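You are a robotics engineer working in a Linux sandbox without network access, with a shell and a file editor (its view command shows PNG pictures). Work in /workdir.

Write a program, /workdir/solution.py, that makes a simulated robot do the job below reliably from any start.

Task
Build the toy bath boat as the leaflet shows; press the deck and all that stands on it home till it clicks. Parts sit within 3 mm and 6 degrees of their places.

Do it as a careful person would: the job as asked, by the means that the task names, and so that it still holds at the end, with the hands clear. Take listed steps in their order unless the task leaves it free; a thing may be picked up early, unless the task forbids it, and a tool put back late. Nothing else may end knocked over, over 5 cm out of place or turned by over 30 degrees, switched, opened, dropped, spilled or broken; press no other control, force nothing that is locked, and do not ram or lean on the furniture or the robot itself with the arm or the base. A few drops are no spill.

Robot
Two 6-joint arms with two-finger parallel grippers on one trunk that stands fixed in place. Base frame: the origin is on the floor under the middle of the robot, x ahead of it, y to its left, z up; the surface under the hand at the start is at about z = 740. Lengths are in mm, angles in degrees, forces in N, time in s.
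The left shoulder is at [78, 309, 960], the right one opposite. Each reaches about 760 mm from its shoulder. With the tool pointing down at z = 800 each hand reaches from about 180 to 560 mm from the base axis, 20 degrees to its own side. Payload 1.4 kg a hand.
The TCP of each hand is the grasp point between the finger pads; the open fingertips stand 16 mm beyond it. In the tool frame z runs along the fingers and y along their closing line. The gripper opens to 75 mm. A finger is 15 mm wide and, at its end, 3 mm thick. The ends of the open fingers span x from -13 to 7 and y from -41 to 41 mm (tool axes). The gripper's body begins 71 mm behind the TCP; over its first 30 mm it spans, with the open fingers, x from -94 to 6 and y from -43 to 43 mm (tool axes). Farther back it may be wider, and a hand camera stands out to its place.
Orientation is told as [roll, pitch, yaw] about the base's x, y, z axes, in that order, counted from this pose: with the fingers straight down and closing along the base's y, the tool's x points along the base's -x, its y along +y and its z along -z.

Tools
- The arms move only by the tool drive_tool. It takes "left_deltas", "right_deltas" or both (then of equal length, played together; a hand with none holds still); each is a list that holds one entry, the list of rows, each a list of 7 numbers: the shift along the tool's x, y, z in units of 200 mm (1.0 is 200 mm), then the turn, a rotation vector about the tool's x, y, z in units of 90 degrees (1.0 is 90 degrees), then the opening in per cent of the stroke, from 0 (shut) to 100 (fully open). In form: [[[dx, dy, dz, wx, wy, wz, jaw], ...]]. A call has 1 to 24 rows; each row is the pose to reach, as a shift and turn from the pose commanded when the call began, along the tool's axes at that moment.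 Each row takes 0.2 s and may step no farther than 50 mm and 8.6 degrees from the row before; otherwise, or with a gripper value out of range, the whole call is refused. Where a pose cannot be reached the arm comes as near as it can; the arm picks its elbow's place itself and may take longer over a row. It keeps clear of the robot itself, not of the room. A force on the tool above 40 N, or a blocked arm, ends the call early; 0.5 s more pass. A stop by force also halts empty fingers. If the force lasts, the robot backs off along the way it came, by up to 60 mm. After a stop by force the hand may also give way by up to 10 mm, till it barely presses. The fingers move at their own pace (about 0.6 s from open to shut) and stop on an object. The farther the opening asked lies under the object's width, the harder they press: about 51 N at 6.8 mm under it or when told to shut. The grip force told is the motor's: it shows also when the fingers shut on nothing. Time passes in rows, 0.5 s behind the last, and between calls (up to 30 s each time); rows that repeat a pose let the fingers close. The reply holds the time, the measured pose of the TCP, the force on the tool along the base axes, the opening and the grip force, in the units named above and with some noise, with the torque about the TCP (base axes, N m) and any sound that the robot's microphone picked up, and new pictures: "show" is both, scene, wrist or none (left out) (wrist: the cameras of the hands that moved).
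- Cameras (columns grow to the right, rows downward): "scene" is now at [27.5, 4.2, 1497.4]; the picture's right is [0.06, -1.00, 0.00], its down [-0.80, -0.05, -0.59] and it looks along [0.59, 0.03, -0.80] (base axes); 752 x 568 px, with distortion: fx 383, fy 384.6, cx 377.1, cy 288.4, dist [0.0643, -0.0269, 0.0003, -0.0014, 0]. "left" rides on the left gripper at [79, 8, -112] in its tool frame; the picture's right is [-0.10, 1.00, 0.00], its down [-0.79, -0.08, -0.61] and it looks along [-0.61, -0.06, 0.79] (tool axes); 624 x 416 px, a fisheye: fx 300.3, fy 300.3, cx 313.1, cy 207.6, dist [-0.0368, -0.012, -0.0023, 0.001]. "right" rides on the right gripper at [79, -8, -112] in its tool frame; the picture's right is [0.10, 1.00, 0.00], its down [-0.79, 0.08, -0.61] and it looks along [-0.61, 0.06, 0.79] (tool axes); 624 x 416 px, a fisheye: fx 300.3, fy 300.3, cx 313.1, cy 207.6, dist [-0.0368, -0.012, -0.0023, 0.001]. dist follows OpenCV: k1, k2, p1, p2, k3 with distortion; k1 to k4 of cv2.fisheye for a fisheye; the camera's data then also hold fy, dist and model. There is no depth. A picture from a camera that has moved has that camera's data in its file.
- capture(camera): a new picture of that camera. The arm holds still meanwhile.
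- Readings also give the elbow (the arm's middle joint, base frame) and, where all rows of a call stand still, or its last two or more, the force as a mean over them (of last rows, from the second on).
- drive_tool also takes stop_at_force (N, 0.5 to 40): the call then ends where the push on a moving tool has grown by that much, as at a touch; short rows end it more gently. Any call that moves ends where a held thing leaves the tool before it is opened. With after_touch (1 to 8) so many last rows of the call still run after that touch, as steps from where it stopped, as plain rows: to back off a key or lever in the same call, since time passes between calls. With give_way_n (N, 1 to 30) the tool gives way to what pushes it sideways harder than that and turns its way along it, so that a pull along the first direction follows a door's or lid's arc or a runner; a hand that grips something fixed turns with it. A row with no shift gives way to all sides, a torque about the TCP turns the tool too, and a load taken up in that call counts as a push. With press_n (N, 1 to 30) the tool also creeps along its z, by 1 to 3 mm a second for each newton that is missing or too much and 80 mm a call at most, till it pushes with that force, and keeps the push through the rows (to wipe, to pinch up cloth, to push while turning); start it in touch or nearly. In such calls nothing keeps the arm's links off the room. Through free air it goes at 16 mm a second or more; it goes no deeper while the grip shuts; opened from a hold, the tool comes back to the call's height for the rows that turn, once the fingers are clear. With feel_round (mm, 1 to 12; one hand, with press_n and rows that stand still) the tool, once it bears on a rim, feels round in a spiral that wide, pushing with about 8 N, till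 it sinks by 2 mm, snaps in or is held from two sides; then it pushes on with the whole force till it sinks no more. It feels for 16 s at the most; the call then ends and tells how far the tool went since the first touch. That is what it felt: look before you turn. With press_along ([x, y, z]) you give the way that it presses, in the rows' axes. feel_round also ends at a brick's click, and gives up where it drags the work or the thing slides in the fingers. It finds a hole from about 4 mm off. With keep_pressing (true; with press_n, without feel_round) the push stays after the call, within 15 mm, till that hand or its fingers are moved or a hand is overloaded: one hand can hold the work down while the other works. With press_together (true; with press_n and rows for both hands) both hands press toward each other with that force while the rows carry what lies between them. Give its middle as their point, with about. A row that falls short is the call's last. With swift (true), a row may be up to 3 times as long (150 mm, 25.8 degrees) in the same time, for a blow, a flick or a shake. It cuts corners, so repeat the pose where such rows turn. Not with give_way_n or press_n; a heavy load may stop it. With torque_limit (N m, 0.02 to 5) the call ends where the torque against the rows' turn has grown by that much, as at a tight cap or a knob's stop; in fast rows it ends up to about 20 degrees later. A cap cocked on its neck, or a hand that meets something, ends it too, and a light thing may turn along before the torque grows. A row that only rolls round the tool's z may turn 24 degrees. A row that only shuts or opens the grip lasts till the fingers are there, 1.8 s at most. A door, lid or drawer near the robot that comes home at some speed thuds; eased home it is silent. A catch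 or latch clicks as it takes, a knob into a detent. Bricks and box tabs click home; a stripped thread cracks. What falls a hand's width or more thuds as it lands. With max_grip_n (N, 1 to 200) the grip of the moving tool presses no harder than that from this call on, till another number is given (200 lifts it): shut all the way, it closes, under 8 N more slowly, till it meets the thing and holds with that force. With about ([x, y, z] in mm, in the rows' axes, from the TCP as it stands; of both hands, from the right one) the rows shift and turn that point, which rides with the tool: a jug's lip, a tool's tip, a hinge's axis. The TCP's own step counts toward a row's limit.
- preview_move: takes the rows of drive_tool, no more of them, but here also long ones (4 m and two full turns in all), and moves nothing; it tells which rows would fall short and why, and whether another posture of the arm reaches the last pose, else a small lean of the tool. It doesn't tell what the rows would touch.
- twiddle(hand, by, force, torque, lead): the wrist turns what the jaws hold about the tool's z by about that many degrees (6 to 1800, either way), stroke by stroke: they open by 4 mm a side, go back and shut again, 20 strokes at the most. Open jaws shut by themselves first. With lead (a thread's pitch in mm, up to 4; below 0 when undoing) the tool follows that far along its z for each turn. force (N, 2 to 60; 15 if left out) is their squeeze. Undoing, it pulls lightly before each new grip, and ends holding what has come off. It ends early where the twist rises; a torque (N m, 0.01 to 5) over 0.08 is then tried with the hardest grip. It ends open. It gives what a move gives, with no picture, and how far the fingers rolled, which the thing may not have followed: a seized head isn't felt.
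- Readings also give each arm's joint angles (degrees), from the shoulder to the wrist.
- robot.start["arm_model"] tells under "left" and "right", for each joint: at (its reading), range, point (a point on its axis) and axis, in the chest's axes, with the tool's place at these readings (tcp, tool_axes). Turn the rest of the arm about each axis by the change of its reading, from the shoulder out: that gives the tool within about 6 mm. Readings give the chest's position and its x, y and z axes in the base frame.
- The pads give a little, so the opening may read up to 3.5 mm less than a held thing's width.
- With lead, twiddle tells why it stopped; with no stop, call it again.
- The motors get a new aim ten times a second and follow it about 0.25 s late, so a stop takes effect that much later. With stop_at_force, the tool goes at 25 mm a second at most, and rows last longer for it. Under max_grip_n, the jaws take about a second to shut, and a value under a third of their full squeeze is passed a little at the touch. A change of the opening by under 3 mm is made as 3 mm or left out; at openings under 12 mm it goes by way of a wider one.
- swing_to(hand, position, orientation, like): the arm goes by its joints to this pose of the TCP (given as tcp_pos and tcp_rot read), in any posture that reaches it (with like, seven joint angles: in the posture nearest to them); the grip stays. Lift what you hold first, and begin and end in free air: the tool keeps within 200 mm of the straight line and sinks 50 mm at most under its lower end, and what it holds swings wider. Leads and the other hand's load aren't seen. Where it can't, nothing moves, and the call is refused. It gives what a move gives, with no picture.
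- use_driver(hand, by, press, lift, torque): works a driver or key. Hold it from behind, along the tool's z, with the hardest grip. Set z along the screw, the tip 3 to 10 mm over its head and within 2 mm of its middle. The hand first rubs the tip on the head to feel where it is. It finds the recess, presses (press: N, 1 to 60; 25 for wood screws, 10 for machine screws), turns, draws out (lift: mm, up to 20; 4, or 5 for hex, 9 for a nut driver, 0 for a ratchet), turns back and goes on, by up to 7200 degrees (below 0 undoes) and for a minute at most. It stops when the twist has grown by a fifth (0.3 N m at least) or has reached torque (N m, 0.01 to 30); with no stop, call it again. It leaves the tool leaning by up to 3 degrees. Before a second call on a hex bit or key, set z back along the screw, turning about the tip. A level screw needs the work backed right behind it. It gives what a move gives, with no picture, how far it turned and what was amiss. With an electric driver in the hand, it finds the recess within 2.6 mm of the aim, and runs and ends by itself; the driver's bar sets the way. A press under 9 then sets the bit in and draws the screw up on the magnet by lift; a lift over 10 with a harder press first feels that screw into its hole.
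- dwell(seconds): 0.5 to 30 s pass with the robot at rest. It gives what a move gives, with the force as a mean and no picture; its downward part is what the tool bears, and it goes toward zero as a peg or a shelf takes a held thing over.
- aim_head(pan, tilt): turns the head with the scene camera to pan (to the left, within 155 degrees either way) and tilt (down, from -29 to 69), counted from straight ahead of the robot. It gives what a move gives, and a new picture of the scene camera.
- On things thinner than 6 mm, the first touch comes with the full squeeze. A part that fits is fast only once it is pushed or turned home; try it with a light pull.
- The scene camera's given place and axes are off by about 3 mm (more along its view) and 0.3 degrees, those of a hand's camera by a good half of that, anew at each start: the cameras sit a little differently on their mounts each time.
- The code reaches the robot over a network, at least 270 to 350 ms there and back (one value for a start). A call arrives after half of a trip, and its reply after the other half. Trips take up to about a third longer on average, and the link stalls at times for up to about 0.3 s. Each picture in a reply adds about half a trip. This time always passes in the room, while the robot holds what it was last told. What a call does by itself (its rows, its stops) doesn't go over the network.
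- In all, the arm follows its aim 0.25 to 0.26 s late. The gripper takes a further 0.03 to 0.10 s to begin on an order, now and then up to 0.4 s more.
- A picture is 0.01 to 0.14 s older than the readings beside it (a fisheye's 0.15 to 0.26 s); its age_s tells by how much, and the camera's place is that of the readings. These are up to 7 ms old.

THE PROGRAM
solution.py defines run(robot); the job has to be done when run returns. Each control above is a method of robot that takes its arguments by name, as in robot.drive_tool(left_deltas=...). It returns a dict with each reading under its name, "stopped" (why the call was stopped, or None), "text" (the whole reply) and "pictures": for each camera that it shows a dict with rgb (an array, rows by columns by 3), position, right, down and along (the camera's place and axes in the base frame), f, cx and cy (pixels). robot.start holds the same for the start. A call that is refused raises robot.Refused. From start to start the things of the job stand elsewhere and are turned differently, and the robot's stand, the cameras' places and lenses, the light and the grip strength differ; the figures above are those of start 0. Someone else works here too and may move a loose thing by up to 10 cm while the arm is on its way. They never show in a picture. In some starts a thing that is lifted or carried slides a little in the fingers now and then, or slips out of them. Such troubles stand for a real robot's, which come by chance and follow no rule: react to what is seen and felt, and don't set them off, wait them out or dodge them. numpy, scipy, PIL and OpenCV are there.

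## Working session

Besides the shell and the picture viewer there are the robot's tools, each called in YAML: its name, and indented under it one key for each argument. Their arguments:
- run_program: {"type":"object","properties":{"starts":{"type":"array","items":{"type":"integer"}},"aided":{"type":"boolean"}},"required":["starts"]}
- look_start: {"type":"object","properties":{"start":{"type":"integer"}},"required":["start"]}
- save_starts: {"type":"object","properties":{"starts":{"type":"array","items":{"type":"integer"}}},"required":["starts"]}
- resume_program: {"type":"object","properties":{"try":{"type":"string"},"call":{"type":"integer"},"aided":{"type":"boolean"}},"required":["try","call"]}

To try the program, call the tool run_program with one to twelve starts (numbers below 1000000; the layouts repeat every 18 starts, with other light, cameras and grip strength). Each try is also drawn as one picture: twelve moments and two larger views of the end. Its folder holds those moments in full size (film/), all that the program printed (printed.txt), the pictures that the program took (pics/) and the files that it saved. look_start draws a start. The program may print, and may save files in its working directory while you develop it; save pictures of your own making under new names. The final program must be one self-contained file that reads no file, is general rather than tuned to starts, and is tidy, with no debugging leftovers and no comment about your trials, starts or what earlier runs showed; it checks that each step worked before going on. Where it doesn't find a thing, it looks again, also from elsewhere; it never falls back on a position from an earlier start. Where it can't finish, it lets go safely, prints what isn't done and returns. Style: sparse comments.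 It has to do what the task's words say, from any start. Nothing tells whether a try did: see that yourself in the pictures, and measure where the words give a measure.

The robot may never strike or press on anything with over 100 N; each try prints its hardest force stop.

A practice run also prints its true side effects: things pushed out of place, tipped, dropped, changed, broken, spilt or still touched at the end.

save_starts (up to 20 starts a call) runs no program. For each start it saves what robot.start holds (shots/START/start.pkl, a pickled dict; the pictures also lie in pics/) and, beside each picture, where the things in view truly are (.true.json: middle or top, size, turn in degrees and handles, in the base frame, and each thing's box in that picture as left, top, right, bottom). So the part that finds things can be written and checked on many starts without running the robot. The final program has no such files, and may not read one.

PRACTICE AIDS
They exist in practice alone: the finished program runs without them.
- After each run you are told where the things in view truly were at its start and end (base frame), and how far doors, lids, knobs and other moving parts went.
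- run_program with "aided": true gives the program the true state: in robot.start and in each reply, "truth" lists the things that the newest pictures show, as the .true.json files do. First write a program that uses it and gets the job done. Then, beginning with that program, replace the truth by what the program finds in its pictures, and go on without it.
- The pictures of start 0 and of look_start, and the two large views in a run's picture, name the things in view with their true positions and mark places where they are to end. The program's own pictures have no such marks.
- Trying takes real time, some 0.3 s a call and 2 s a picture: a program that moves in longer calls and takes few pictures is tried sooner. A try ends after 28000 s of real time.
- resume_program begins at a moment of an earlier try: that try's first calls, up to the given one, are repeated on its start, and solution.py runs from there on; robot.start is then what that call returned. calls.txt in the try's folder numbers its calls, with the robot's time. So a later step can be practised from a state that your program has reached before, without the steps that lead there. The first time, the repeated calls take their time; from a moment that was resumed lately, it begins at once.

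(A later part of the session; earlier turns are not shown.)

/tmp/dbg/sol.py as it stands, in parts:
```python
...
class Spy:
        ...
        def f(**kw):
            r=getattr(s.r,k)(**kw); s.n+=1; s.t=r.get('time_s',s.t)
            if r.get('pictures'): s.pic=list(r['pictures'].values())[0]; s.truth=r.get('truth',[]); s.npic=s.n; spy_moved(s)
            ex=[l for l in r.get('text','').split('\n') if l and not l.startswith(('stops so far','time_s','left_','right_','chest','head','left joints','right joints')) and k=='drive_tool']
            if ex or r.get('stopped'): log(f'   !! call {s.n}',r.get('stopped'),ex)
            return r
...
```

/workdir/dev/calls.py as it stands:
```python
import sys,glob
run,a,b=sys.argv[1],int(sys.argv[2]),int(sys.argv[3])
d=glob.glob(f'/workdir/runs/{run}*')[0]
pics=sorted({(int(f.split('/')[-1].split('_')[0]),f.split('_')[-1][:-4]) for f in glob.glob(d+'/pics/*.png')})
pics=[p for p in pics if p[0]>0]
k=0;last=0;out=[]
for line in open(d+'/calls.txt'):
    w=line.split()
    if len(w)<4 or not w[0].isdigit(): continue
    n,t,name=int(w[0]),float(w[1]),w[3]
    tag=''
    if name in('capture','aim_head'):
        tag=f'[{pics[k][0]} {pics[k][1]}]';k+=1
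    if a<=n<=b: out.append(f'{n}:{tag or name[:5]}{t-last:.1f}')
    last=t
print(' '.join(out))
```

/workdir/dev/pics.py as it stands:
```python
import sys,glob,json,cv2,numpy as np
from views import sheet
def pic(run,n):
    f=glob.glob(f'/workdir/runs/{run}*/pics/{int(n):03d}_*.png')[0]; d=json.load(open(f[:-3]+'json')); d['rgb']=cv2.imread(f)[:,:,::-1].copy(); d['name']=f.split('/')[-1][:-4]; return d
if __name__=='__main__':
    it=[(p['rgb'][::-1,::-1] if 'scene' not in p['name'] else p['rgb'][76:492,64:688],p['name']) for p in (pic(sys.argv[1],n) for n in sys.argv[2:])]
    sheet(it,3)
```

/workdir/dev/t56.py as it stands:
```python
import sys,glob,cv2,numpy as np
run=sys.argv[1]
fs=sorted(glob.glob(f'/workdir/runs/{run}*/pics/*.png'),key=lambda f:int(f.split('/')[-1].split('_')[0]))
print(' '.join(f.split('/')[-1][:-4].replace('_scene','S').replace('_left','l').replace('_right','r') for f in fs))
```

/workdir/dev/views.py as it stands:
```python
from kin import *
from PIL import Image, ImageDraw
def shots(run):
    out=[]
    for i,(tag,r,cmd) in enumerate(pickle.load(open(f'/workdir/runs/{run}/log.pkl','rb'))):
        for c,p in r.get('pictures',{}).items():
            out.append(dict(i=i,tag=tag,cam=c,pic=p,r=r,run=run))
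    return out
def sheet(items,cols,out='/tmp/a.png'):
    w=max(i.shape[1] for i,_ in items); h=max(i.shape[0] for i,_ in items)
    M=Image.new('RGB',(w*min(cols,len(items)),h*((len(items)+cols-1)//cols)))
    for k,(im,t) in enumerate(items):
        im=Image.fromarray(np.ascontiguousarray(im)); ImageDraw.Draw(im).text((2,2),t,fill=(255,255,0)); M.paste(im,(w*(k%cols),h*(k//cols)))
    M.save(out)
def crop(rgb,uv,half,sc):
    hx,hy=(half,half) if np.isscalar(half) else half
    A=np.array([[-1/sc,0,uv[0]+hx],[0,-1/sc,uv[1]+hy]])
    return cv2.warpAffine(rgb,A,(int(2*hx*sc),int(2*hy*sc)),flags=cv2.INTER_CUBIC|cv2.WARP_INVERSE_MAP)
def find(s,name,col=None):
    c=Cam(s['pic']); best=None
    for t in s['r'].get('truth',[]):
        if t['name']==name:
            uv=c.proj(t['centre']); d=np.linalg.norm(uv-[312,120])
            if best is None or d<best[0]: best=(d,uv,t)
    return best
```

```bash
cd /workdir; cd dev; python t56.py 049_start50005; cat ../src/i_scout.py
```

```text
000S 000l 000r 001l 002r 003S 007S 008l 012l 013r 018r 021S 023l 026S 030r 033r 036r 044r 048r 061r 064r 068S 070l 073l 077l 084l 088l 100l 101l 104l 106l 109l 112l 120l 127S 131l 133l 138S 139S 140S 141S 143l 146l 148l 153r 155r 157r 160r


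# ---------------------------------------------------------------- keeping track of the parts

SEARCH_ORDER = ("hull", "deck", "board", "mast", "cabin", "axle", "wheelhouse", "roof", "stack", "ring", "pennant", "beacon", "bollard", "ballast")
SWEEP = [(x, y, TABLE) for x, ys in ((620, (420, 140, -140, -420)), (370, (-520, -260, 0, 260, 520))) for y in ys]


class Scout:
    def __init__(self, rig, planner):
        self.rig, self.planner, self.mirages = rig, planner, []

    def finder(self, view, part):
        solids = [(apply(inv(part.T) @ other.T, points), paint) for other in self.rig.carried(part) for points, paint in other.shape.solids]
        return Finder(view, self.rig.known, part.kind, Shape(solids) if len(solids) > len(part.shape.solids) else part.shape)

    def sightings(self, finder, part, pixel):
        """The poses that a part may have near a pixel; the mast stands on its board until it is first taken."""
        board, pegged = self.rig.board, part.kind == "mast" and part.origin is None
        found = finder.identify(pixel, part.ways) if pixel is not None and (part.fallen or not pegged) else []
        if part.kind == "mast" and (part.fallen or pegged) and board.state != "lost":
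            found += [finder.on_peg(board.T @ pose(peg)) for peg in MAST_PEGS]
        return found

    def gather(self, view):
        """Looks in a picture for the parts that are lost."""
        rig = self.rig
        for part in sorted((part for part in rig.parts if part.state == "lost"), key=lambda part: SEARCH_ORDER.index(part.kind)):
            finder = self.finder(view, part)
            sightings = [finder.decide(self.sightings(finder, part, seed)) for seed in finder.seeds() or [None]]

            def merit(sighting):
                return sighting.score / 2 ** sum(kind == part.kind and np.linalg.norm(sighting.T[:3, 3] - p) < 30 for kind, p in self.mirages)

            best = max((sighting for sighting in sightings if sighting.score and merit(sighting) > FOUND), key=merit, default=None)
            if best:
                part.lay(best.T, 8, 6)
                rig.match(view, [part])

    def overview(self):
        """With the arms aside, checks from above that the parts are where they are thought to be, and looks for those that aren't."""
        rig = self.rig
        for arm in rig.arms:
            rig.park(arm)
        view, loose = rig.view(), [part for part in rig.known if part.state == "loose"]
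        x, P = rig.belief.x.copy(), rig.belief.P.copy()
        for part in loose:
            part.frame.loosen(on_table(1.5, 2))
        rig.match(view)
        rig.belief.x, rig.belief.P = x, P
        for part in loose:
            if rig.belied(part, 0.2 if part.kind in ("ballast", "mast") else 0.4):
                part.state = "lost"
        for part in loose:
            if part.kind == "mast" and rig.board.state == "lost" and part.T[2, 3] > TABLE + 5:
                part.state = "lost"
        self.gather(view)
        return view

    def find(self, kind):
        """The loose parts of a kind; where the head sees none, the hands' cameras search the table."""
        rig = self.rig
        self.overview()
        for spot in SWEEP * 2 + [None]:
            parts = [part for part in rig.known if part.kind == kind and part.state == "loose"]
            if parts:
                return parts
            for arm, T in itertools.islice(self.planner.lookouts(np.array(spot), 110), 1) if spot else ():
                arm.jaw = OPEN
                rig.travel(arm, T)
                self.gather(rig.look(arm))
            if spot == SWEEP[-1]:
                self.mirages.clear()
                for part in rig.parts:
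                    part.fallen |= part.state == "lost"
        raise Setback(f"no {kind} is in sight")

    def review(self, view, part):
        """Finds a part afresh in a close picture, near where it is thought to be."""
        before, middle = part.T, part.middle
        part.state = "lost"
        finder = self.finder(view, part)
        part.state = "loose"
        guesses = [before, pose(middle, rot("z", 180)) @ pose(-middle) @ before]
        return finder.decide([finder.refine(guess, 10) for guess in guesses] + self.sightings(finder, part, view.project(middle)), before)

    def inspect(self, part):
        """Makes sure from close by where a part is and which way round."""
        rig = self.rig
        for arm, T in itertools.islice(self.planner.lookouts(part.middle, part.shape.radius, rig.carried(part) + [rig.board]), 2):
            arm.jaw = OPEN
            rig.travel(arm, T)
            part.state = "lost"
            view = rig.look(arm)
            score, seen = self.review(view, part)
            if score > FOUND:
                if apart(part.kind, seen, part.T) < 4 and np.linalg.norm(apply(seen, part.shape.middle) - part.middle) < 6:
                    part.frame.loosen(on_table(1.5, 2))
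                else:
                    part.lay(seen, 8, 6)
                return rig.match(view, [part])
        self.mirages.append((part.kind, part.T[:3, 3]))
        part.state = "lost"
        raise Setback(f"the {part.kind} is not where it seemed")

    def misses(self, part):
        """Whether the boat is seen without a part that was fitted on it, in the last picture and from two other sides."""
        rig = self.rig
        lookouts = itertools.islice(self.planner.lookouts(part.middle, part.shape.radius, rig.carried(rig.hull)), 2)
        while rig.belied(part) and not rig.belied(rig.hull):
            arm, T = next(lookouts, (None, None))
            if not arm:
                return True
            rig.travel(arm, T)
            rig.look(arm)
        return False
```

View /workdir/runs/049_start50005/film.png

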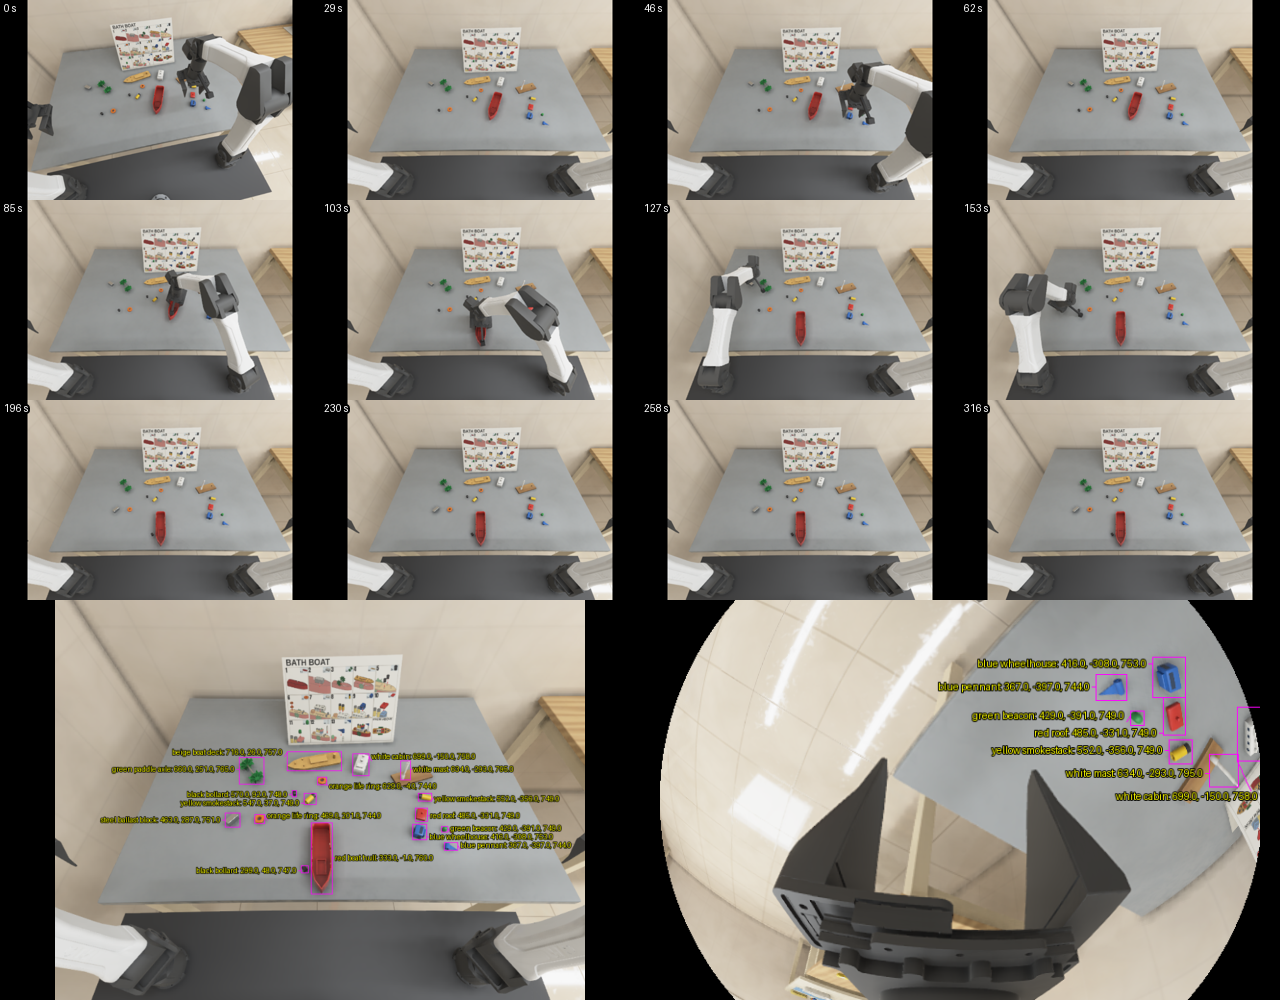

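```bash
cd /workdir/dev && python pics.py 049_start50005 120 127 131 133 138 143 146 148 153 155 157 160; python calls.py 049_start50005 95 133; cat ../src/f_find.py | sed -n '1,45p;72,260p'
```

```text
95:drive1.6 96:drive1.5 97:[120 left]0.3 98:drive2.1 99:drive2.8 100:drive1.6 101:swing1.1 102:drive4.7 103:[127 scene]0.4 104:drive14.7 105:drive2.6 106:[131 left]0.4 107:drive3.8 108:[133 left]0.3 109:drive2.9 110:drive5.7 111:drive2.4 112:[138 scene]0.3 113:[139 scene]10.1 114:[140 scene]8.7 115:[141 scene]9.3 116:drive12.6 117:[143 left]0.3 118:drive4.5 119:[146 left]0.3 120:drive4.7 121:[148 left]0.4 122:drive8.5 123:drive1.8 124:drive3.9 125:[153 right]0.3 126:drive5.6 127:[155 right]0.3 128:drive4.8 129:[157 right]0.3 130:drive3.8 131:[160 right]0.4 132:drive2.4 133:drive3.7


# ---------------------------------------------------------------- finding parts

Sighting = collections.namedtuple("Sighting", "score T")
FOUND = 0.3
NARROWEST = 290.0
OPPONENTS = np.array([[1, -1, 0] / np.sqrt(2), [1, 1, -2] / np.sqrt(6)], np.float32).T


def hue_and_saturation(rgb):
    c = rgb @ OPPONENTS
    return np.degrees(np.arctan2(c[..., 1], c[..., 0])), np.linalg.norm(c, axis=-1) / (rgb.mean(-1) + 0.1)


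def likeness(relative):
    """For each paint, on faces that look up and on those that don't, how much each pixel is like it, from -1 to 1."""
    hue, saturation = hue_and_saturation(relative)
    light, grey = relative.mean(-1), ramp(saturation, 0.3, 0.16)
    bright, dark = grey * ramp(light, 1.03, 1.2), ramp(light, 0.8, 0.52)
    maps = {}
    for paint, colour in COLOURS.items():
        own_hue, own_saturation = hue_and_saturation(np.array(colour))
        maps[paint] = [ramp(saturation / (own_saturation + 1e-6), 0.15, 0.6) * ramp(np.abs(wrap(hue - own_hue)), 24, 12)] * 2
    maps["table"] = [grey * ramp(light, 0.4, 0.55) * ramp(light, 1.3, 1.15)] * 2
    maps["white"] = [bright, (bright + grey * ramp(light, 0.5, 0.7)) / 2]
    maps["steel"] = [0.65 * grey * ramp(light, 0.75, 0.95), grey * ramp(light, 0.95, 0.75) * ramp(light, 0.3, 0.45)]
    maps["black"], maps["glass"] = [grey * dark] * 2, [0.5 + dark / 2] * 2
    return [(2 * m - 1).astype(np.float32) for paint in PAINTS for m in maps[paint]]


def grid(centre, stride, half):
    steps = np.arange(-half, half + 1) * stride
    return (np.stack(np.meshgrid(steps, steps), -1) + centre).astype(np.float32)


def sample(image, uv):
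    return cv2.remap(image.astype(np.float32), uv, None, cv2.INTER_LINEAR)


def beside(template, stride):
    """How many pixels each cell of a template lies outside its shape."""
    return cv2.distanceTransform((template < 0).astype(np.uint8), cv2.DIST_L2, 3) * stride



    def _mask(self, cells, grow):
        mask = cv2.resize(cells.reshape(self.view.size[1] // 2, -1).astype(np.uint8), tuple(self.view.size), interpolation=cv2.INTER_NEAREST)
        return cv2.dilate(mask, np.ones((2 * grow + 1,) * 2, np.uint8)) > 0

    def _bare_table(self, clear):
        """The picture as it would be with nothing on the table: its light, shade and tint."""
        image, clear = self.view.image[::4, ::4], clear[::4, ::4]
        bare = np.ones_like(image)
        for blur, tolerance in ((25, 0.45), (14, 0.25), (8, 0.14)):
            relative = image / bare
            weight = (clear & (np.abs(relative.mean(-1) - 1) < tolerance) & (hue_and_saturation(relative)[1] < 0.13)).astype(np.float32)
            total = cv2.GaussianBlur(image * weight[..., None], (0, 0), blur) + 0.02 * bare
            bare = total / (cv2.GaussianBlur(weight, (0, 0), blur)[..., None] + 0.02)
        return cv2.resize(bare, tuple(self.view.size))

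    def _scale(self, X):
        return self.view.lens.f[0] / np.linalg.norm(X - self.view.frame.base[:3, 3]) * (1 if self.view.lens.fisheye else 1.1)

    def _render(self, T, rays):
        """Which of the maps each ray should agree with (-1 beside the shape), and the surface's normal."""
        eye = inv(T) @ self.view.frame.base
        depth, paint, normal = self.shape.cast(eye[:3, 3], rays.reshape(-1, 3) @ eye[:3, :3].T)
        normal = normal @ T[:3, :3].T
        return np.where(np.isfinite(depth), 2 * paint + (normal[:, 2] < 0.6), -1).reshape(rays.shape[:2]), normal.reshape(rays.shape)

    def _patch(self, T, cells):
        """A grid of pixels round the shape, and its step."""
        middle = apply(T, self.shape.middle)
        radius = self.shape.radius * self._scale(middle)
        stride = max(radius / cells, 0.6)
        return grid(self.view.project(middle), stride, int((1.3 * radius + 6) / stride)), stride

    def _sharp_spots(self):
        """Where the bare table is broken by edges too sharp for shadows."""
        light = cv2.GaussianBlur(self.relative.mean(-1), (0, 0), 0.8)
        slope = np.hypot(cv2.Sobel(light, -1, 1, 0), cv2.Sobel(light, -1, 0, 1)) / 8 / cv2.GaussianBlur(light, (0, 0), 6)
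        marks = (slope > 0.04) & (cv2.erode(self.free.astype(np.uint8), np.ones((7, 7), np.uint8)) > 0)
        marks = cv2.morphologyEx(marks.astype(np.uint8), cv2.MORPH_CLOSE, np.ones((9, 9) if self.view.lens.fisheye else (3, 3), np.uint8))
        return cv2.morphologyEx(marks, cv2.MORPH_OPEN, np.ones((3, 3), np.uint8)) > 0

    def seeds(self):
        """The middles of the patches that have the part's main colour and about its size."""
        paint = self.shape.paints[np.argmax(self.shape.balls[:, 3] * (self.shape.paints != STEEL))]
        marks = (self._sharp_spots() if paint == STEEL else self.maps[2 * paint] > 0.1) & self.table
        _, _, stats, centres = cv2.connectedComponentsWithStats(marks.astype(np.uint8))
        seeds = []
        for (_, _, width, height, area), centre in zip(stats[1:], centres[1:]):
            scale = self._scale(self.view.on_level(centre, TABLE + 10))
            share, span = area / scale ** 2 / self.shape.area, np.hypot(width, height) / scale / (2.4 * self.shape.radius)
            if 0.07 < share < 3.5 and area > 5:
                seeds.append((abs(np.log(share / (1.1 if paint == STEEL else 0.7))) + 1.5 * max(0.0, np.log(span)), centre))
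        return [centre for _, centre in sorted(seeds, key=lambda seed: seed[0])[:16]]

    def slide(self, turns, centre, cells, play):
        """For each way of lying, the place near a pixel where the shape covers most of its colours; the best first."""
        shape, view = self.shape, self.view
        radius = shape.radius * self._scale(view.on_level(centre, TABLE + 10))
        stride = max(radius / cells, 0.8)
        half, play = int(1.3 * radius / stride) + 1, int(play * radius / stride) + 2
        rays, window = view.lens.rays(grid(centre, stride, half)), grid(centre, stride, half + play)
        maps = functools.lru_cache(None)(lambda k: sample(cv2.blur(self.maps[k], (int(stride) // 2 * 2 + 1,) * 2), window))
        results = []
        for R in turns:
            level = apply(resting(shape, R, np.zeros(2)), shape.middle)[2]
            template = self._render(resting(shape, R, view.on_level(centre, level)), rays)[0]
            total = sum(cv2.matchTemplate(maps(k), (template == k).astype(np.float32), cv2.TM_CCORR) for k in np.unique(template) if k >= 0)
            if np.ndim(total):
                v, u = np.unravel_index(total.argmax(), total.shape)
                results.append(Sighting(total.max(), resting(shape, R, view.on_level(centre + (np.array([u, v]) - play) * stride, level))))
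        return sorted(results, key=lambda sighting: -sighting.score)

    def refine(self, T, reach=0):
        """Fits the edges from a rough pose, and rates the result by them, by its colours and by the bare table round it."""
        probe = Part(self.kind, Belief())
        probe.shape, belief = self.shape, probe.frame.belief
        probe.lay(T, 4 + reach / 2, 8)
        outline, prior = Outline(self.view, probe, self.known), belief.x.copy()
        if reach and len(outline.points) >= 4:
            belief.slide([(outline, outline.search(reach, 1.0)[0])], prior)
        outline = belief.fit([(self.view, probe)], self.known, (4, 2.5, 2) if self.view.lens.fisheye else (2, 1.5), prior)[0][0]
        uv, stride = self._patch(probe.T, 35)
        template, free = self._render(probe.T, self.view.lens.rays(uv))[0], sample(self.free, uv) > 0.9
        inside, distance = (template >= 0) & free, beside(template, stride)
        rim = (distance > 1.5) & (distance < 3.5 + stride + self._scale(probe.middle)) & free
        shadow = self.kind == "ballast" and any(clearance(self.shape, probe.T, other.shape, other.T, 0) < -2 for other in self.known)
        if inside.sum() <= 0.3 * (template >= 0).sum() or shadow:
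            return Sighting(0.0, probe.T)
        fill = sum(sample(self.maps[k], uv)[inside & (template == k)].sum() for k in np.unique(template[inside])) / inside.sum()
        bare = sample(self.maps[0], uv)[rim].sum() / (rim.sum() + 1e-6)
        return Sighting(outline.support(0.7) * ramp(fill, -0.5, 0.5) * (0.25 + 0.75 * ramp(bare, -0.4, 0.8)), probe.T)

    def on_peg(self, T):
        """Rates a mast on a peg of the board; where its thin shaft hardly shows, its pale foot on the wood does."""
        foot = self.view.project(apply(T, [[(0, 0, z) for z in range(4, 14, 3)]])).astype(np.float32)
        colour = sample(self.relative, foot).mean((0, 1))
        before_wood = (self.view.cast(self.view.blockers + self.known, foot[0])[1] == WOOD).all()
        pale = before_wood * ramp(hue_and_saturation(colour)[1], 0.32, 0.18) * ramp(colour.mean(), 0.5, 0.65)
        return max(self.refine(T, 6), Sighting(1.2 * FOUND * pale, T), key=lambda sighting: sighting.score)

    def identify(self, centre, ways):
        """The poses that the part may have near a pixel."""
        symmetry, turns = KINDS[self.kind].symmetry, []
        for R in ways:
            period = 360 if abs(R[2, 2]) < 0.99 else 360 // symmetry if symmetry else 1
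            turns += [rot("z", a) @ R for a in range(0, period, 10)]
        rough, chosen = self.slide(turns, centre, 13, 0.9), []
        for score, T in rough:
            if len(chosen) < 5 and score > 0.75 * rough[0].score and all(apart(self.kind, T, other) > 25 for other in chosen):
                chosen.append(T)
        for spins in ((-8, -4, 0, 4, 8), (-2, -1, 0, 1, 2)):
            closer = [self.slide([rot("z", a) @ T[:3, :3] for a in spins], self.view.project(apply(T, self.shape.middle)), 28, 0.2) for T in chosen]
            chosen = [found[0].T for found in closer if found]
        return [self.refine(T) for T in chosen] + (self.by_edges(centre, turns) if self.kind == "ballast" else [])

    def by_edges(self, centre, turns):
        """Steel has hardly a colour of its own; its edges tell better how it lies."""
        spot = self.view.on_level(centre, TABLE + 10)
        scale, guesses = self._scale(spot), [resting(self.shape, R, spot) for R in turns]
        guesses.sort(key=lambda T: -Outline(self.view, Body(self.shape, Frame(T)), self.known).search(14 * scale, max(1, round(scale)))[1])
        return [self.refine(T, 14 * scale) for T in guesses[:4]]

    def decide(self, sightings, expected=None):
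        """The best of rival poses; one that is turned as expected gives way only to a clearly better one."""
        best = max(sightings, key=lambda sighting: sighting.score, default=Sighting(0.0, None))
        rivals = [best] + [s for s in sightings if s.score > 0.7 * best.score and apart(self.kind, s.T, best.T) > 25
                           and np.linalg.norm(apply(s.T - best.T, self.shape.middle)) < self.shape.radius / 2]
        if len(rivals) < 2:
            return best
        favour = [0.7 if expected is not None and apart(self.kind, rival.T, expected) < 25 else 1.0 for rival in rivals]
        return rivals[np.argmin(self.misfits(rivals) * favour)]

    def misfits(self, rivals):
        """How badly each pose explains the pixels where the poses differ, under the light that suits it best."""
        uv, stride = self._patch(rivals[0].T, 70)
        rays, seen = self.view.lens.rays(uv), sample(self.relative, uv)
        drawn = [self._render(rival.T, rays) for rival in rivals]
        near = (np.min([beside(template, stride) for template, _ in drawn], 0) < 5) & (sample(self.free, uv) > 0.9)
        plain, models = np.dstack([np.ones(near.shape), (uv - uv.mean((0, 1))) / np.ptp(uv[..., 0])]), []
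        for template, normal in drawn:
            terms = [(template // 2 == paint)[..., None] * np.dstack([plain, normal, normal[..., 2] ** 2]) for paint in np.unique(self.shape.paints)]
            terms.append((template < 0)[..., None] * np.dstack([plain, np.exp(-beside(template, stride) / 4)]))
            terms = cv2.GaussianBlur(np.dstack(terms).astype(np.float32), (0, 0), 1.1 / stride)[near]
            models.append(terms @ np.linalg.solve(terms.T @ terms + 0.05 * np.eye(terms.shape[1]), terms.T @ seen[near]))
        weight = np.var(models, 0).sum(1)
        return np.array([((model - seen[near]) ** 2).sum(1) @ weight / rival.score for model, rival in zip(models, rivals)])
```

View /tmp/a.png

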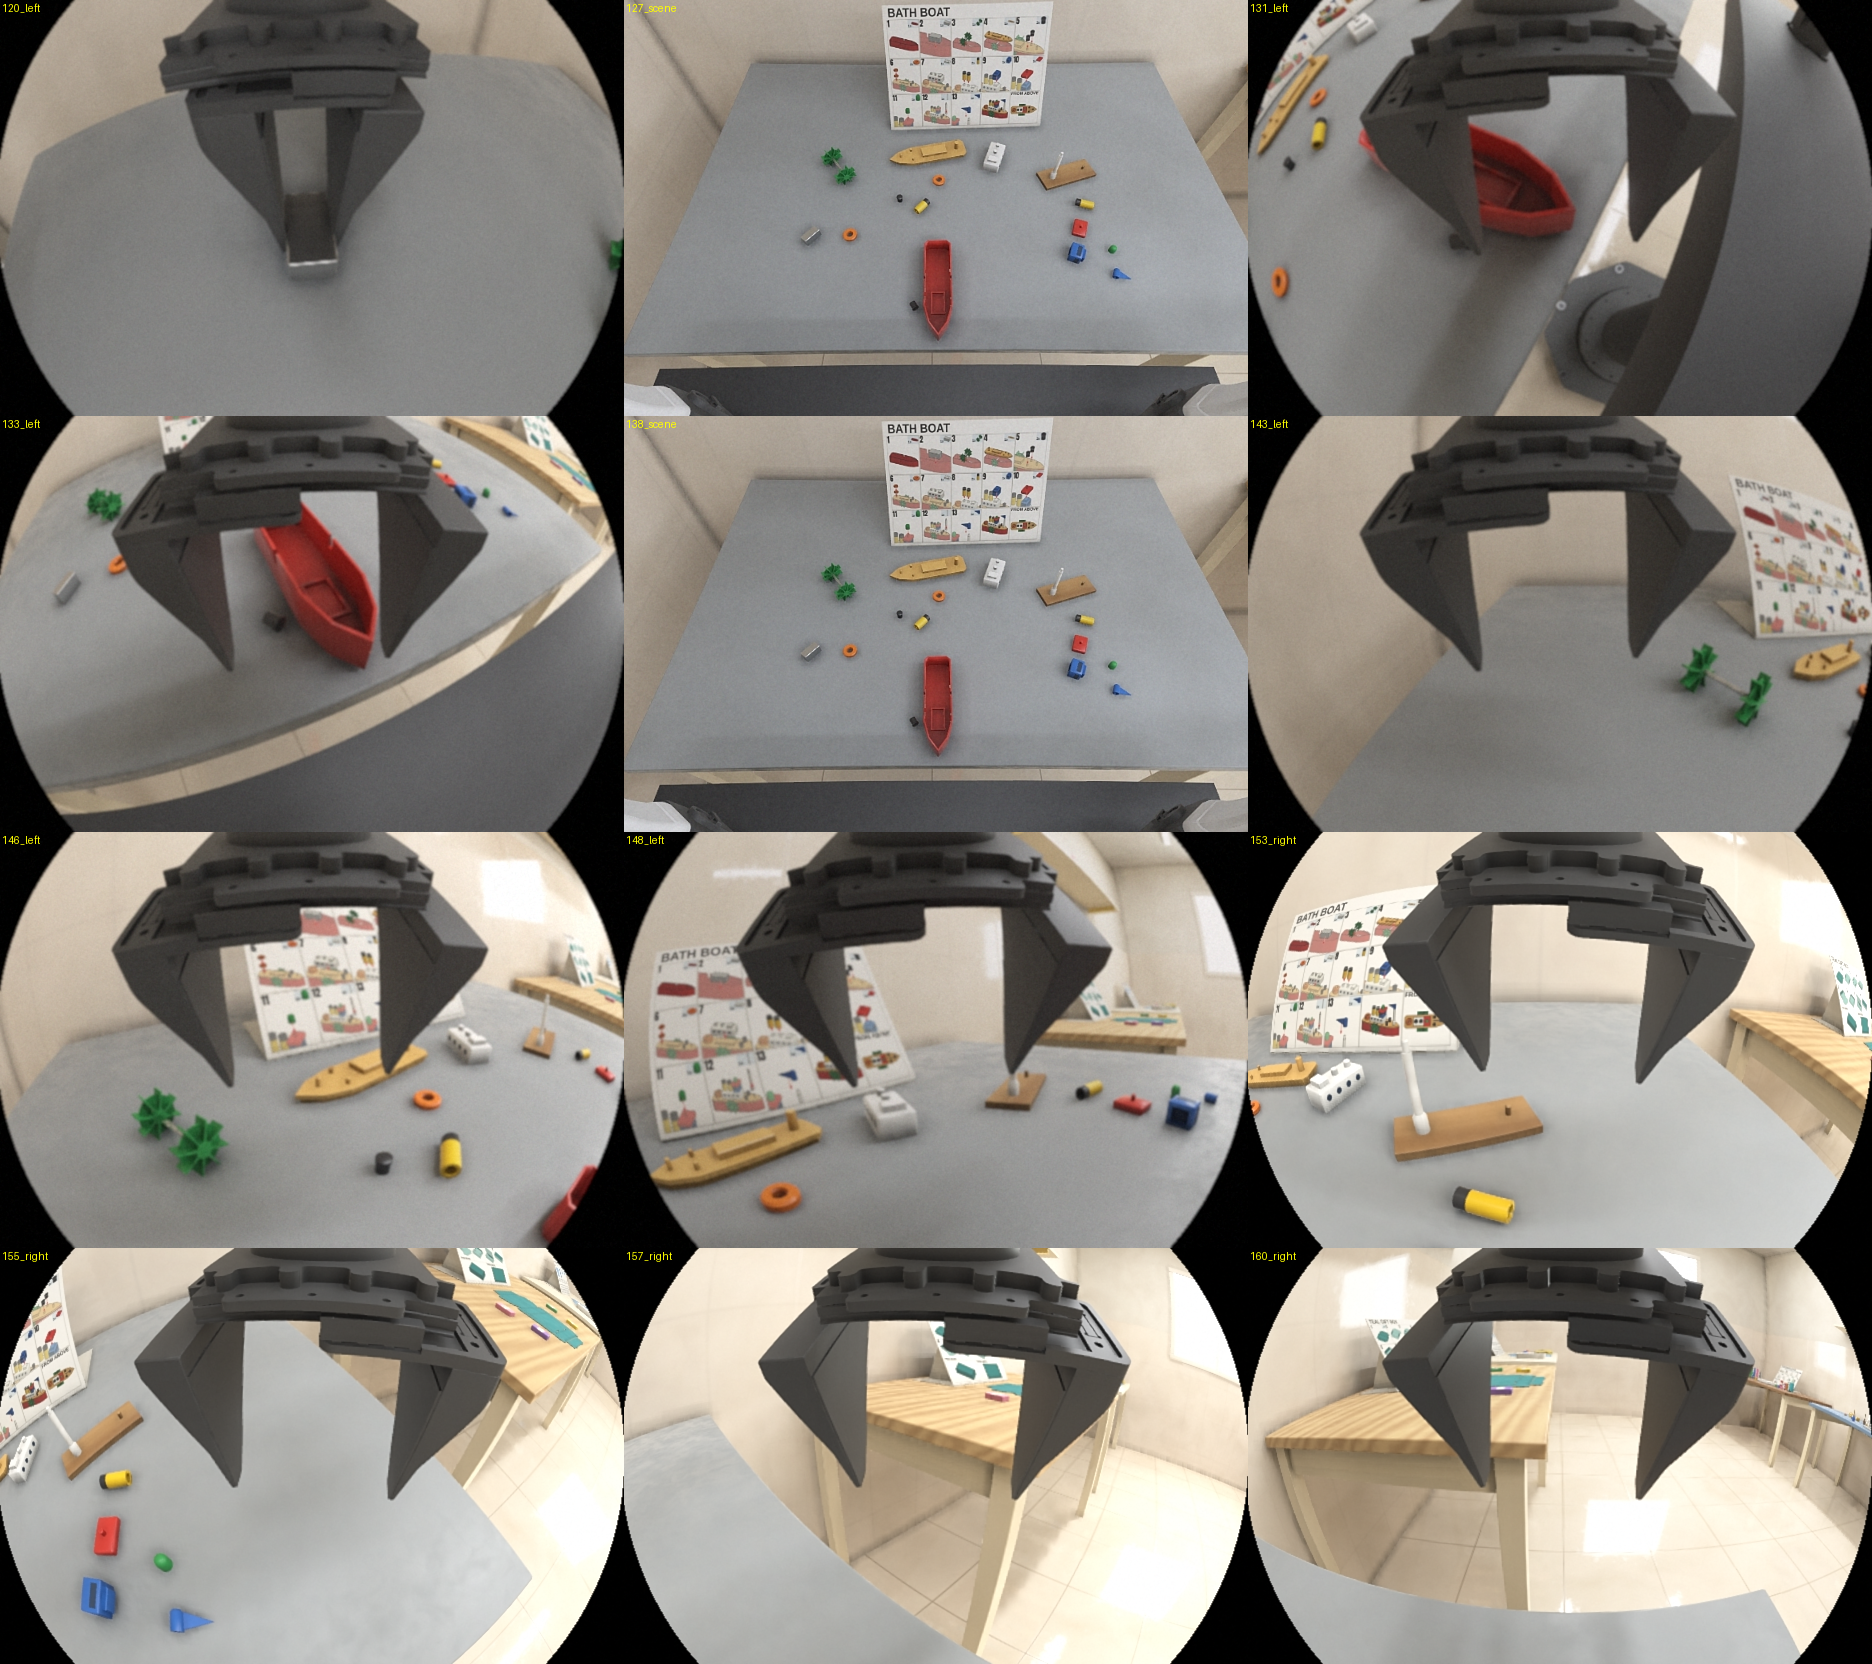

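View /workdir/runs/049_start50019/film.png

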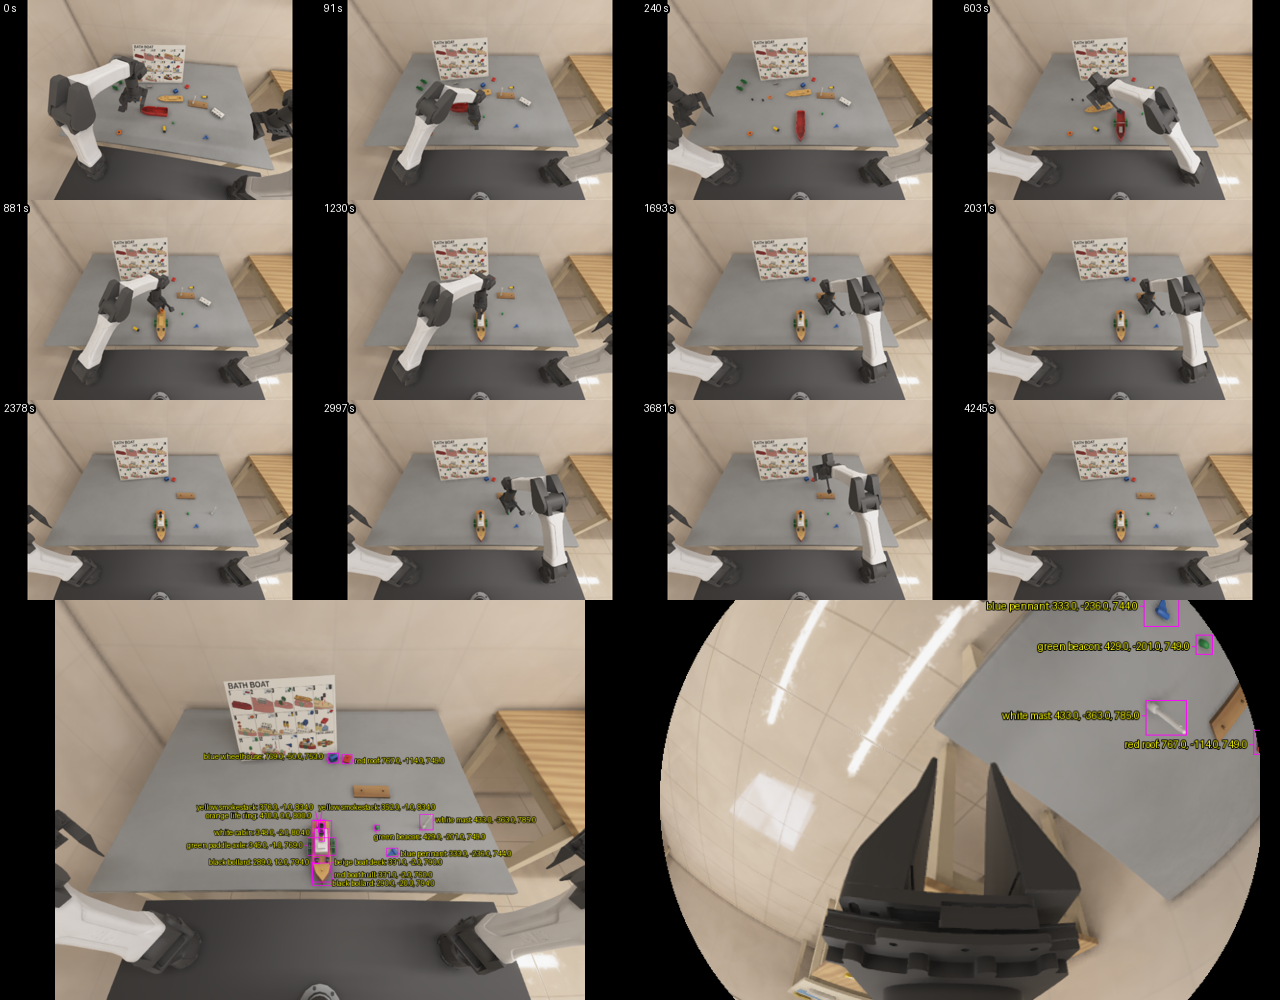

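```bash
cd /workdir/dev && python t56.py 049_start50019 | tr ' ' '\n' | awk '{n=$0+0; if (n>=820 && n<=1500) printf "%s ", $0}'; echo; sed -n '140,300p' ../src/h_plan.py; cat fake.py
```

```text
821r 825r 837r 839r 841r 844r 854r 857r 868r 870r 872r 876r 882r 887r 892r 909r 912S 914r 918l 922r 924r 926r 930r 938r 941r 942r 954r 957r 959r 960r 962r 964r 967r 972r 975r 986r 988r 990r 993r 995r 998r 1003r 1006r 1017r 1019r 1021r 1023r 1025r 1028r 1036r 1039r 1051r 1053r 1055r 1056r 1058r 1060r 1064r 1072r 1075r 1086r 1088r 1090r 1091r 1093r 1095r 1099r 1106r 1109r 1120r 1122r 1124r 1125r 1127r 1129r 1133r 1138r 1141r 1152r 1154r 1157r 1159r 1161r 1164r 1171r 1174r 1185r 1188S 1190r 1192r 1194r 1196r 1199r 1205r 1208r 1219r 1221r 1223r 1226r 1228r 1231r 1237r 1240r 1252r 1254r 1256r 1258r 1260r 1263r 1270r 1273r 1284r 1286r 1288r 1291r 1293r 1296r 1301r 1305r 1316r 1318r 1320r 1323r 1325r 1328r 1334r 1337r 1349r 1351r 1352r 1354r 1356r 1358r 1361r 1367r 1370r 1382r 1384r 1386r 1388r 1390r 1393r 1399r 1402r 1413r 1415r 1417r 1419r 1421r 1424r 1430r 1433r 1444r 1448S 1450r 1452r 1455r 1457r 1461r 1467r 1470r 1481r 1483r 1485r 1488r 1490r 1493r 1499r 
        grasps, Ts, _ = all_grasps(part.kind)
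        options = []
        for arm in self.rig.arms:
            cost = self.shared_grasps(arm, part, part.T, places[0]) + arm.strain(part.T @ Ts) + shunned(part, part.T @ Ts)
            options += [(cost[k], arm, grasps[k]) for k in np.flatnonzero(np.isfinite(cost))]
        least, best, tested = np.inf, None, 0
        for cost, arm, g in sorted(options, key=lambda option: option[0]):
            if cost + costs.min() >= least or tested > (40 if best else 400):
                break
            if cost + (costs + arm.strain(places @ g.T)).min() < least:
                opening, tested = self.opening(arm, part, part.T, g), tested + 1
                total, release, goal = self.put_down(arm, part, g, places, cost + costs) if opening else (np.inf, None, None)
                if total < least:
                    least, best = total, Move(arm, g, opening, release, goal, total)
        return best

    def standing(self, part, seat, keep_off):
        """The cheapest move that stands a part up within easy reach, or None."""
        strain = self.fitting_strain(part, self.places(part, np.eye(3), keep_off)[0], seat)
        for R in [np.eye(3)] + ASLANT * (not part.upright):
            places, costs = self.places(part, R, keep_off)
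            move = self.transfer(part, places, costs + strain + 3 * (R[2, 2] < 1))
            if move:
                return move
        return None

    def sequel(self, part, place, seat, keep_off):
        """What it would cost to stand a part up from another place."""
        base, part.frame.base = part.frame.base, place @ inv(part.T) @ part.frame.base
        move = self.standing(part, seat, keep_off)
        part.frame.base = base
        return move.cost if move else 25.0

    def shifting(self, part, seat, keep_off):
        """The cheapest move that lays a part where it can well be stood up, with the cost of both; or None."""
        moves = []
        for R in sorted(rests(part.kind), key=lambda R: angle(R[2], part.T[2, :3]))[:1 if part.upright else None]:
            places, costs = self.places(part, R, keep_off)
            hoped = self.righting_strain(part, places)
            while len(moves) < 8 and (move := self.transfer(part, places, costs + hoped)):
                distance = unlikeness(part, places, move.goal)
                excess = self.sequel(part, move.goal, seat, keep_off) - hoped[distance.argmin()]
                moves.append(move._replace(cost=move.cost + excess))
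                if excess < 2.5:
                    return min(moves, key=lambda move: move.cost)
                costs = costs + 4.0 * (distance < 90)
        return min(moves, key=lambda move: move.cost, default=None)

    def staging(self, part, seat, keep_off):
        move = self.standing(part, seat, keep_off)
        if move and (part.upright or move.cost < 4 + DETOUR):
            return move
        return cheaper(move, self.shifting(part, seat, keep_off))

    def pull(self, part):
        """How to draw a part nearer with the back of a finger laid on it: the arm, the tool's pose there and the stroke."""
        probes, options = apply(part.T, part.shape.probes), []
        top = probes[:, 2].max()

        def room(shift):
            return min((clearance(part.shape, shifted(part.T, shift), other.shape, other.T, 7.0) for other in self.others(part)), default=7.0)

        for arm in self.rig.arms:
            out, hand = unit((part.middle - arm.foot) * [1, 1, 0]), arm.shape(OPEN)
            lane = next((mm for mm in range(9, 100, 9) if room(-out * mm) < room(0) - 1), 100)
            tipping = probes[probes @ out < (probes @ out).min() + 0.45 * (probes[:, 2] - TABLE)]
            for lean, roll, swing, beyond in itertools.product((72, 66, 58, 48), (90, -90), (0, 12, -12), (40, 28, 20, 15, 11, 7)):
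                R = rot("z", heading(out) + swing) @ rot("y", -lean) @ TOOL_DOWN @ rot("z", roll)
                tip = np.array([0.4, -np.sign(R[2, 1]) * (OPEN / 2 + 3), FINGERTIP])
                T = pose(np.r_[(part.middle + out * beyond)[:2], top + 14] - R @ tip, R)
                if not arm.reaches(shifted(T, out * 2)):
                    continue
                while (drop := clearance(hand, T, part.shape, part.T, 8.0)) > 0.3 and lowest(arm, T, OPEN) > 0:
                    T = shifted(T, -UP * max(drop, 0.5))
                if lowest(arm, T, OPEN) < 1 or hand.distance(apply(inv(T), tipping), 2.0) < 1:
                    continue
                # The stroke ends before a part that rolls gets to the fingertip.
                way = [shifted(T, UP * 20)] + [shifted(T, -out * mm) for mm in range(0, min(lane, 2 * beyond + 5, max(41, int(part.shape.radius))), 9)]
                way = list(itertools.takewhile(lambda step: arm.reaches(step) and self.rig.room(arm, step, 4.0, OPEN, without=[part]) > 3, way))
                if len(way) > 3:
                    cost = lean / 24 + abs(swing) / 20 - min(beyond, 16) / 5 - len(way) / 4 + arm.strain(T) / 3
                    options.append((cost, arm, T, (way[-1] - T)[:3, 3]))
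        return min(options, key=lambda option: option[0])[1:] if options else None

    def lookouts(self, point, radius=0.0, without=()):
        """Poses from which a hand's camera has a point close and clear before it, the best first, each from another side."""
        options, sights = [], []
        for arm, swing, lean, back in itertools.product(self.rig.arms, (0, -40, 40), (-15, 0, 15, 30, 45), (0, 45, 90, 150)):
            R = rot("z", heading(point - arm.foot) + swing) @ rot("y", -lean) @ TOOL_DOWN
            T = pose(point - R[:, 2] * (70 + 0.7 * radius + back), R)
            cost = arm.strain(T) + abs(swing) / 60 + abs(lean) / 40 + back / 40 + 1.0 * arm.parked
            if np.isfinite(cost) and lowest(arm, T, OPEN) > 35:
                options.append((cost, arm, T))
        for _, arm, T in sorted(options, key=lambda option: option[0]):
            eye = apply(T, arm.mount.T[:3, 3])
            line = np.linspace(point, eye, 40)
            hidden = any(part.shape.distance(apply(inv(part.T), line), 12) < 12 for part in self.rig.known if part not in without)
            if not hidden and all(angle(eye - point, sight) > 18 for sight in sights) and arm.reaches(T) and self.rig.room(arm, T, 20, OPEN) > 19:
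                sights.append(eye - point)
                yield arm, T
import sys; sys.path.insert(0,'/workdir'); import pickle,json,time
import solution
from solution import *
solution.LOG=open('/dev/null','w')
class R: pass
def world(s):
    seed,s=divmod(s,1000); job=world0(s); rig=job.rig; rng=np.random.default_rng(seed*1000+s)
    for p in rig.known:
        if seed: p.lay(shifted(p.T,np.array([9.,0,0])),1.5,2)
    for p in rig.known if seed>1 else ():
        if p.kind in('board','mast'): continue
        for _ in range(30):
            T=resting(p.shape,rot('z',rng.uniform(0,360))@p.T[:3,:3],p.middle+np.r_[rng.uniform(-40,8),rng.uniform(-40,40),0])
            far=min(np.linalg.norm((apply(T,p.shape.middle)-a.foot)[:2]) for a in rig.arms)
            if far<740 and apply(T,p.shape.extremes)[:,0].min()>215 and all(clearance(p.shape,T,o.shape,o.T,16)>=16 for o in rig.known if o is not p): p.lay(T,1.5,2); break
    return job
def world0(s):
    r=R(); r.start=pickle.load(open(f'/workdir/shots/{s}/start.pkl','rb')); r.Refused=KeyError
    job=Job(Spy(r)); T={}
    for c in ('scene','left','right'):
        tr=json.load(open(f'/workdir/shots/{s}/pics/000_{c}.true.json'))['things']
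        for t in tr: T[(t['name'],tuple(t['centre']))]=t
    for t in T.values():
        if t['name'] in NAMES: next(p for p in job.rig.parts if p.kind==NAMES[t['name']] and p.state=='lost').lay(truth_pose(t),1.5,2)
        if t['name']=='white mast': M=rot('z',t['yaw']); job.rig.board.lay(pose(np.r_[t['centre'][:2],740]+M@[40.5,0,0],M),1,1)
    job.planner.sides=SIDES[s%18]
    return job
SIDES={0:(640,630),1:(590,690),2:(695,432),3:(695,490),4:(690,590),5:(592,690),6:(592,690),7:(542,695),8:(690,587),9:(640,635),10:(487,695),11:(690,587),12:(695,392),13:(592,690),14:(695,440),15:(690,587),16:(642,627),17:(695,332)}
if __name__=='__main__':
  for s in map(int,sys.argv[1:]):
    job=world(s); rig=job.rig; out=[]; lost=[p.kind for p in rig.parts if p.state=='lost']
    def pick(part,move):
        T=part.T@move.grasp.T; U=move.goal@move.grasp.T; job._t=f"{part.kind[:4]}:{move.arm.name[0]}{angle(T[:3,2],-UP):.0f}>{angle(U[:3,2],-UP):.0f}"+(f"p{list(PAD_POINTS).index(move.grasp.pad)}" if move.grasp.pad not in (DEEP,SHORT) else '')+(f"h{[h is move.grasp.hold for h in KINDS[part.kind].holds].index(True)}" if move.grasp.hold.cost>1 else '')+f'({move.cost:.1f})'; part.origin=part.middle
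    def put(part,move,wary=True): y=apply(move.goal,part.shape.middle)[1]; out.append(job._t+(f'EDGE{min(job.planner.sides[0]-y,job.planner.sides[1]+y):.0f}' if min(job.planner.sides[0]-y,job.planner.sides[1]+y)<130 else '')); part.lay(resting(part.shape,part.shape.toppled(move.goal[:3,:3]),apply(move.goal,part.shape.middle)),1,1)
    def drag(part,arm,T,stroke): out.append(f'DRAG-{part.kind}:{arm.name[0]}{angle(T[:3,2],-UP):.0f}'); part.lay(shifted(part.T,stroke*.85),1,1)
    def fit(name,part,move): part.frame.reset(inv(job.fitted[STEPS[name].on].T)@move.goal,PLAY[0],job.fitted[STEPS[name].on].frame); part.state='fitted'; job.fitted[name]=part; out.append('+'+move.arm.name[0])
    def inspect(part):
        if not list(itertools.islice(job.planner.lookouts(part.middle,part.shape.radius,[part,rig.board]),1)): out.append('NOLOOK-'+part.kind)
    def find(kind):
        r=[p for p in rig.known if p.kind==kind and p.state=='loose']
        if not r: raise Setback('unknown')
        return r
    job.pick,job.put,job.drag,job.fit,job.scout.inspect,job.scout.find=pick,put,drag,fit,inspect,find
    t=time.time()
    for name in ['hull']+list(STEPS):
        try: job.moor() if name=='hull' else job.add(name)
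        except Setback as e:
            out.append(f'SETBACK({name} {e})')
            if name in('hull','deck','cabin','wheelhouse','roof','mast'): break
    solution._print(s,lost,' '.join(out),f'{time.time()-t:.0f}s',flush=True)
```

```bash
cd /workdir/dev && python - <<'E'
import glob,cv2,numpy as np
from views import sheet
fs=sorted(glob.glob('/workdir/runs/049_start50019/pics/*_scene.png'),key=lambda f:int(f.split('/')[-1].split('_')[0]))
fs=[f for f in fs if 3<=int(f.split('/')[-1].split('_')[0])<1200]
it=[(cv2.resize(cv2.imread(f)[185:275,320:480,::-1],None,fx=2,fy=2,interpolation=cv2.INTER_CUBIC),f.split('/')[-1][:-10]) for f in fs]
sheet(it,5)
E
```

```text
(no output)
```

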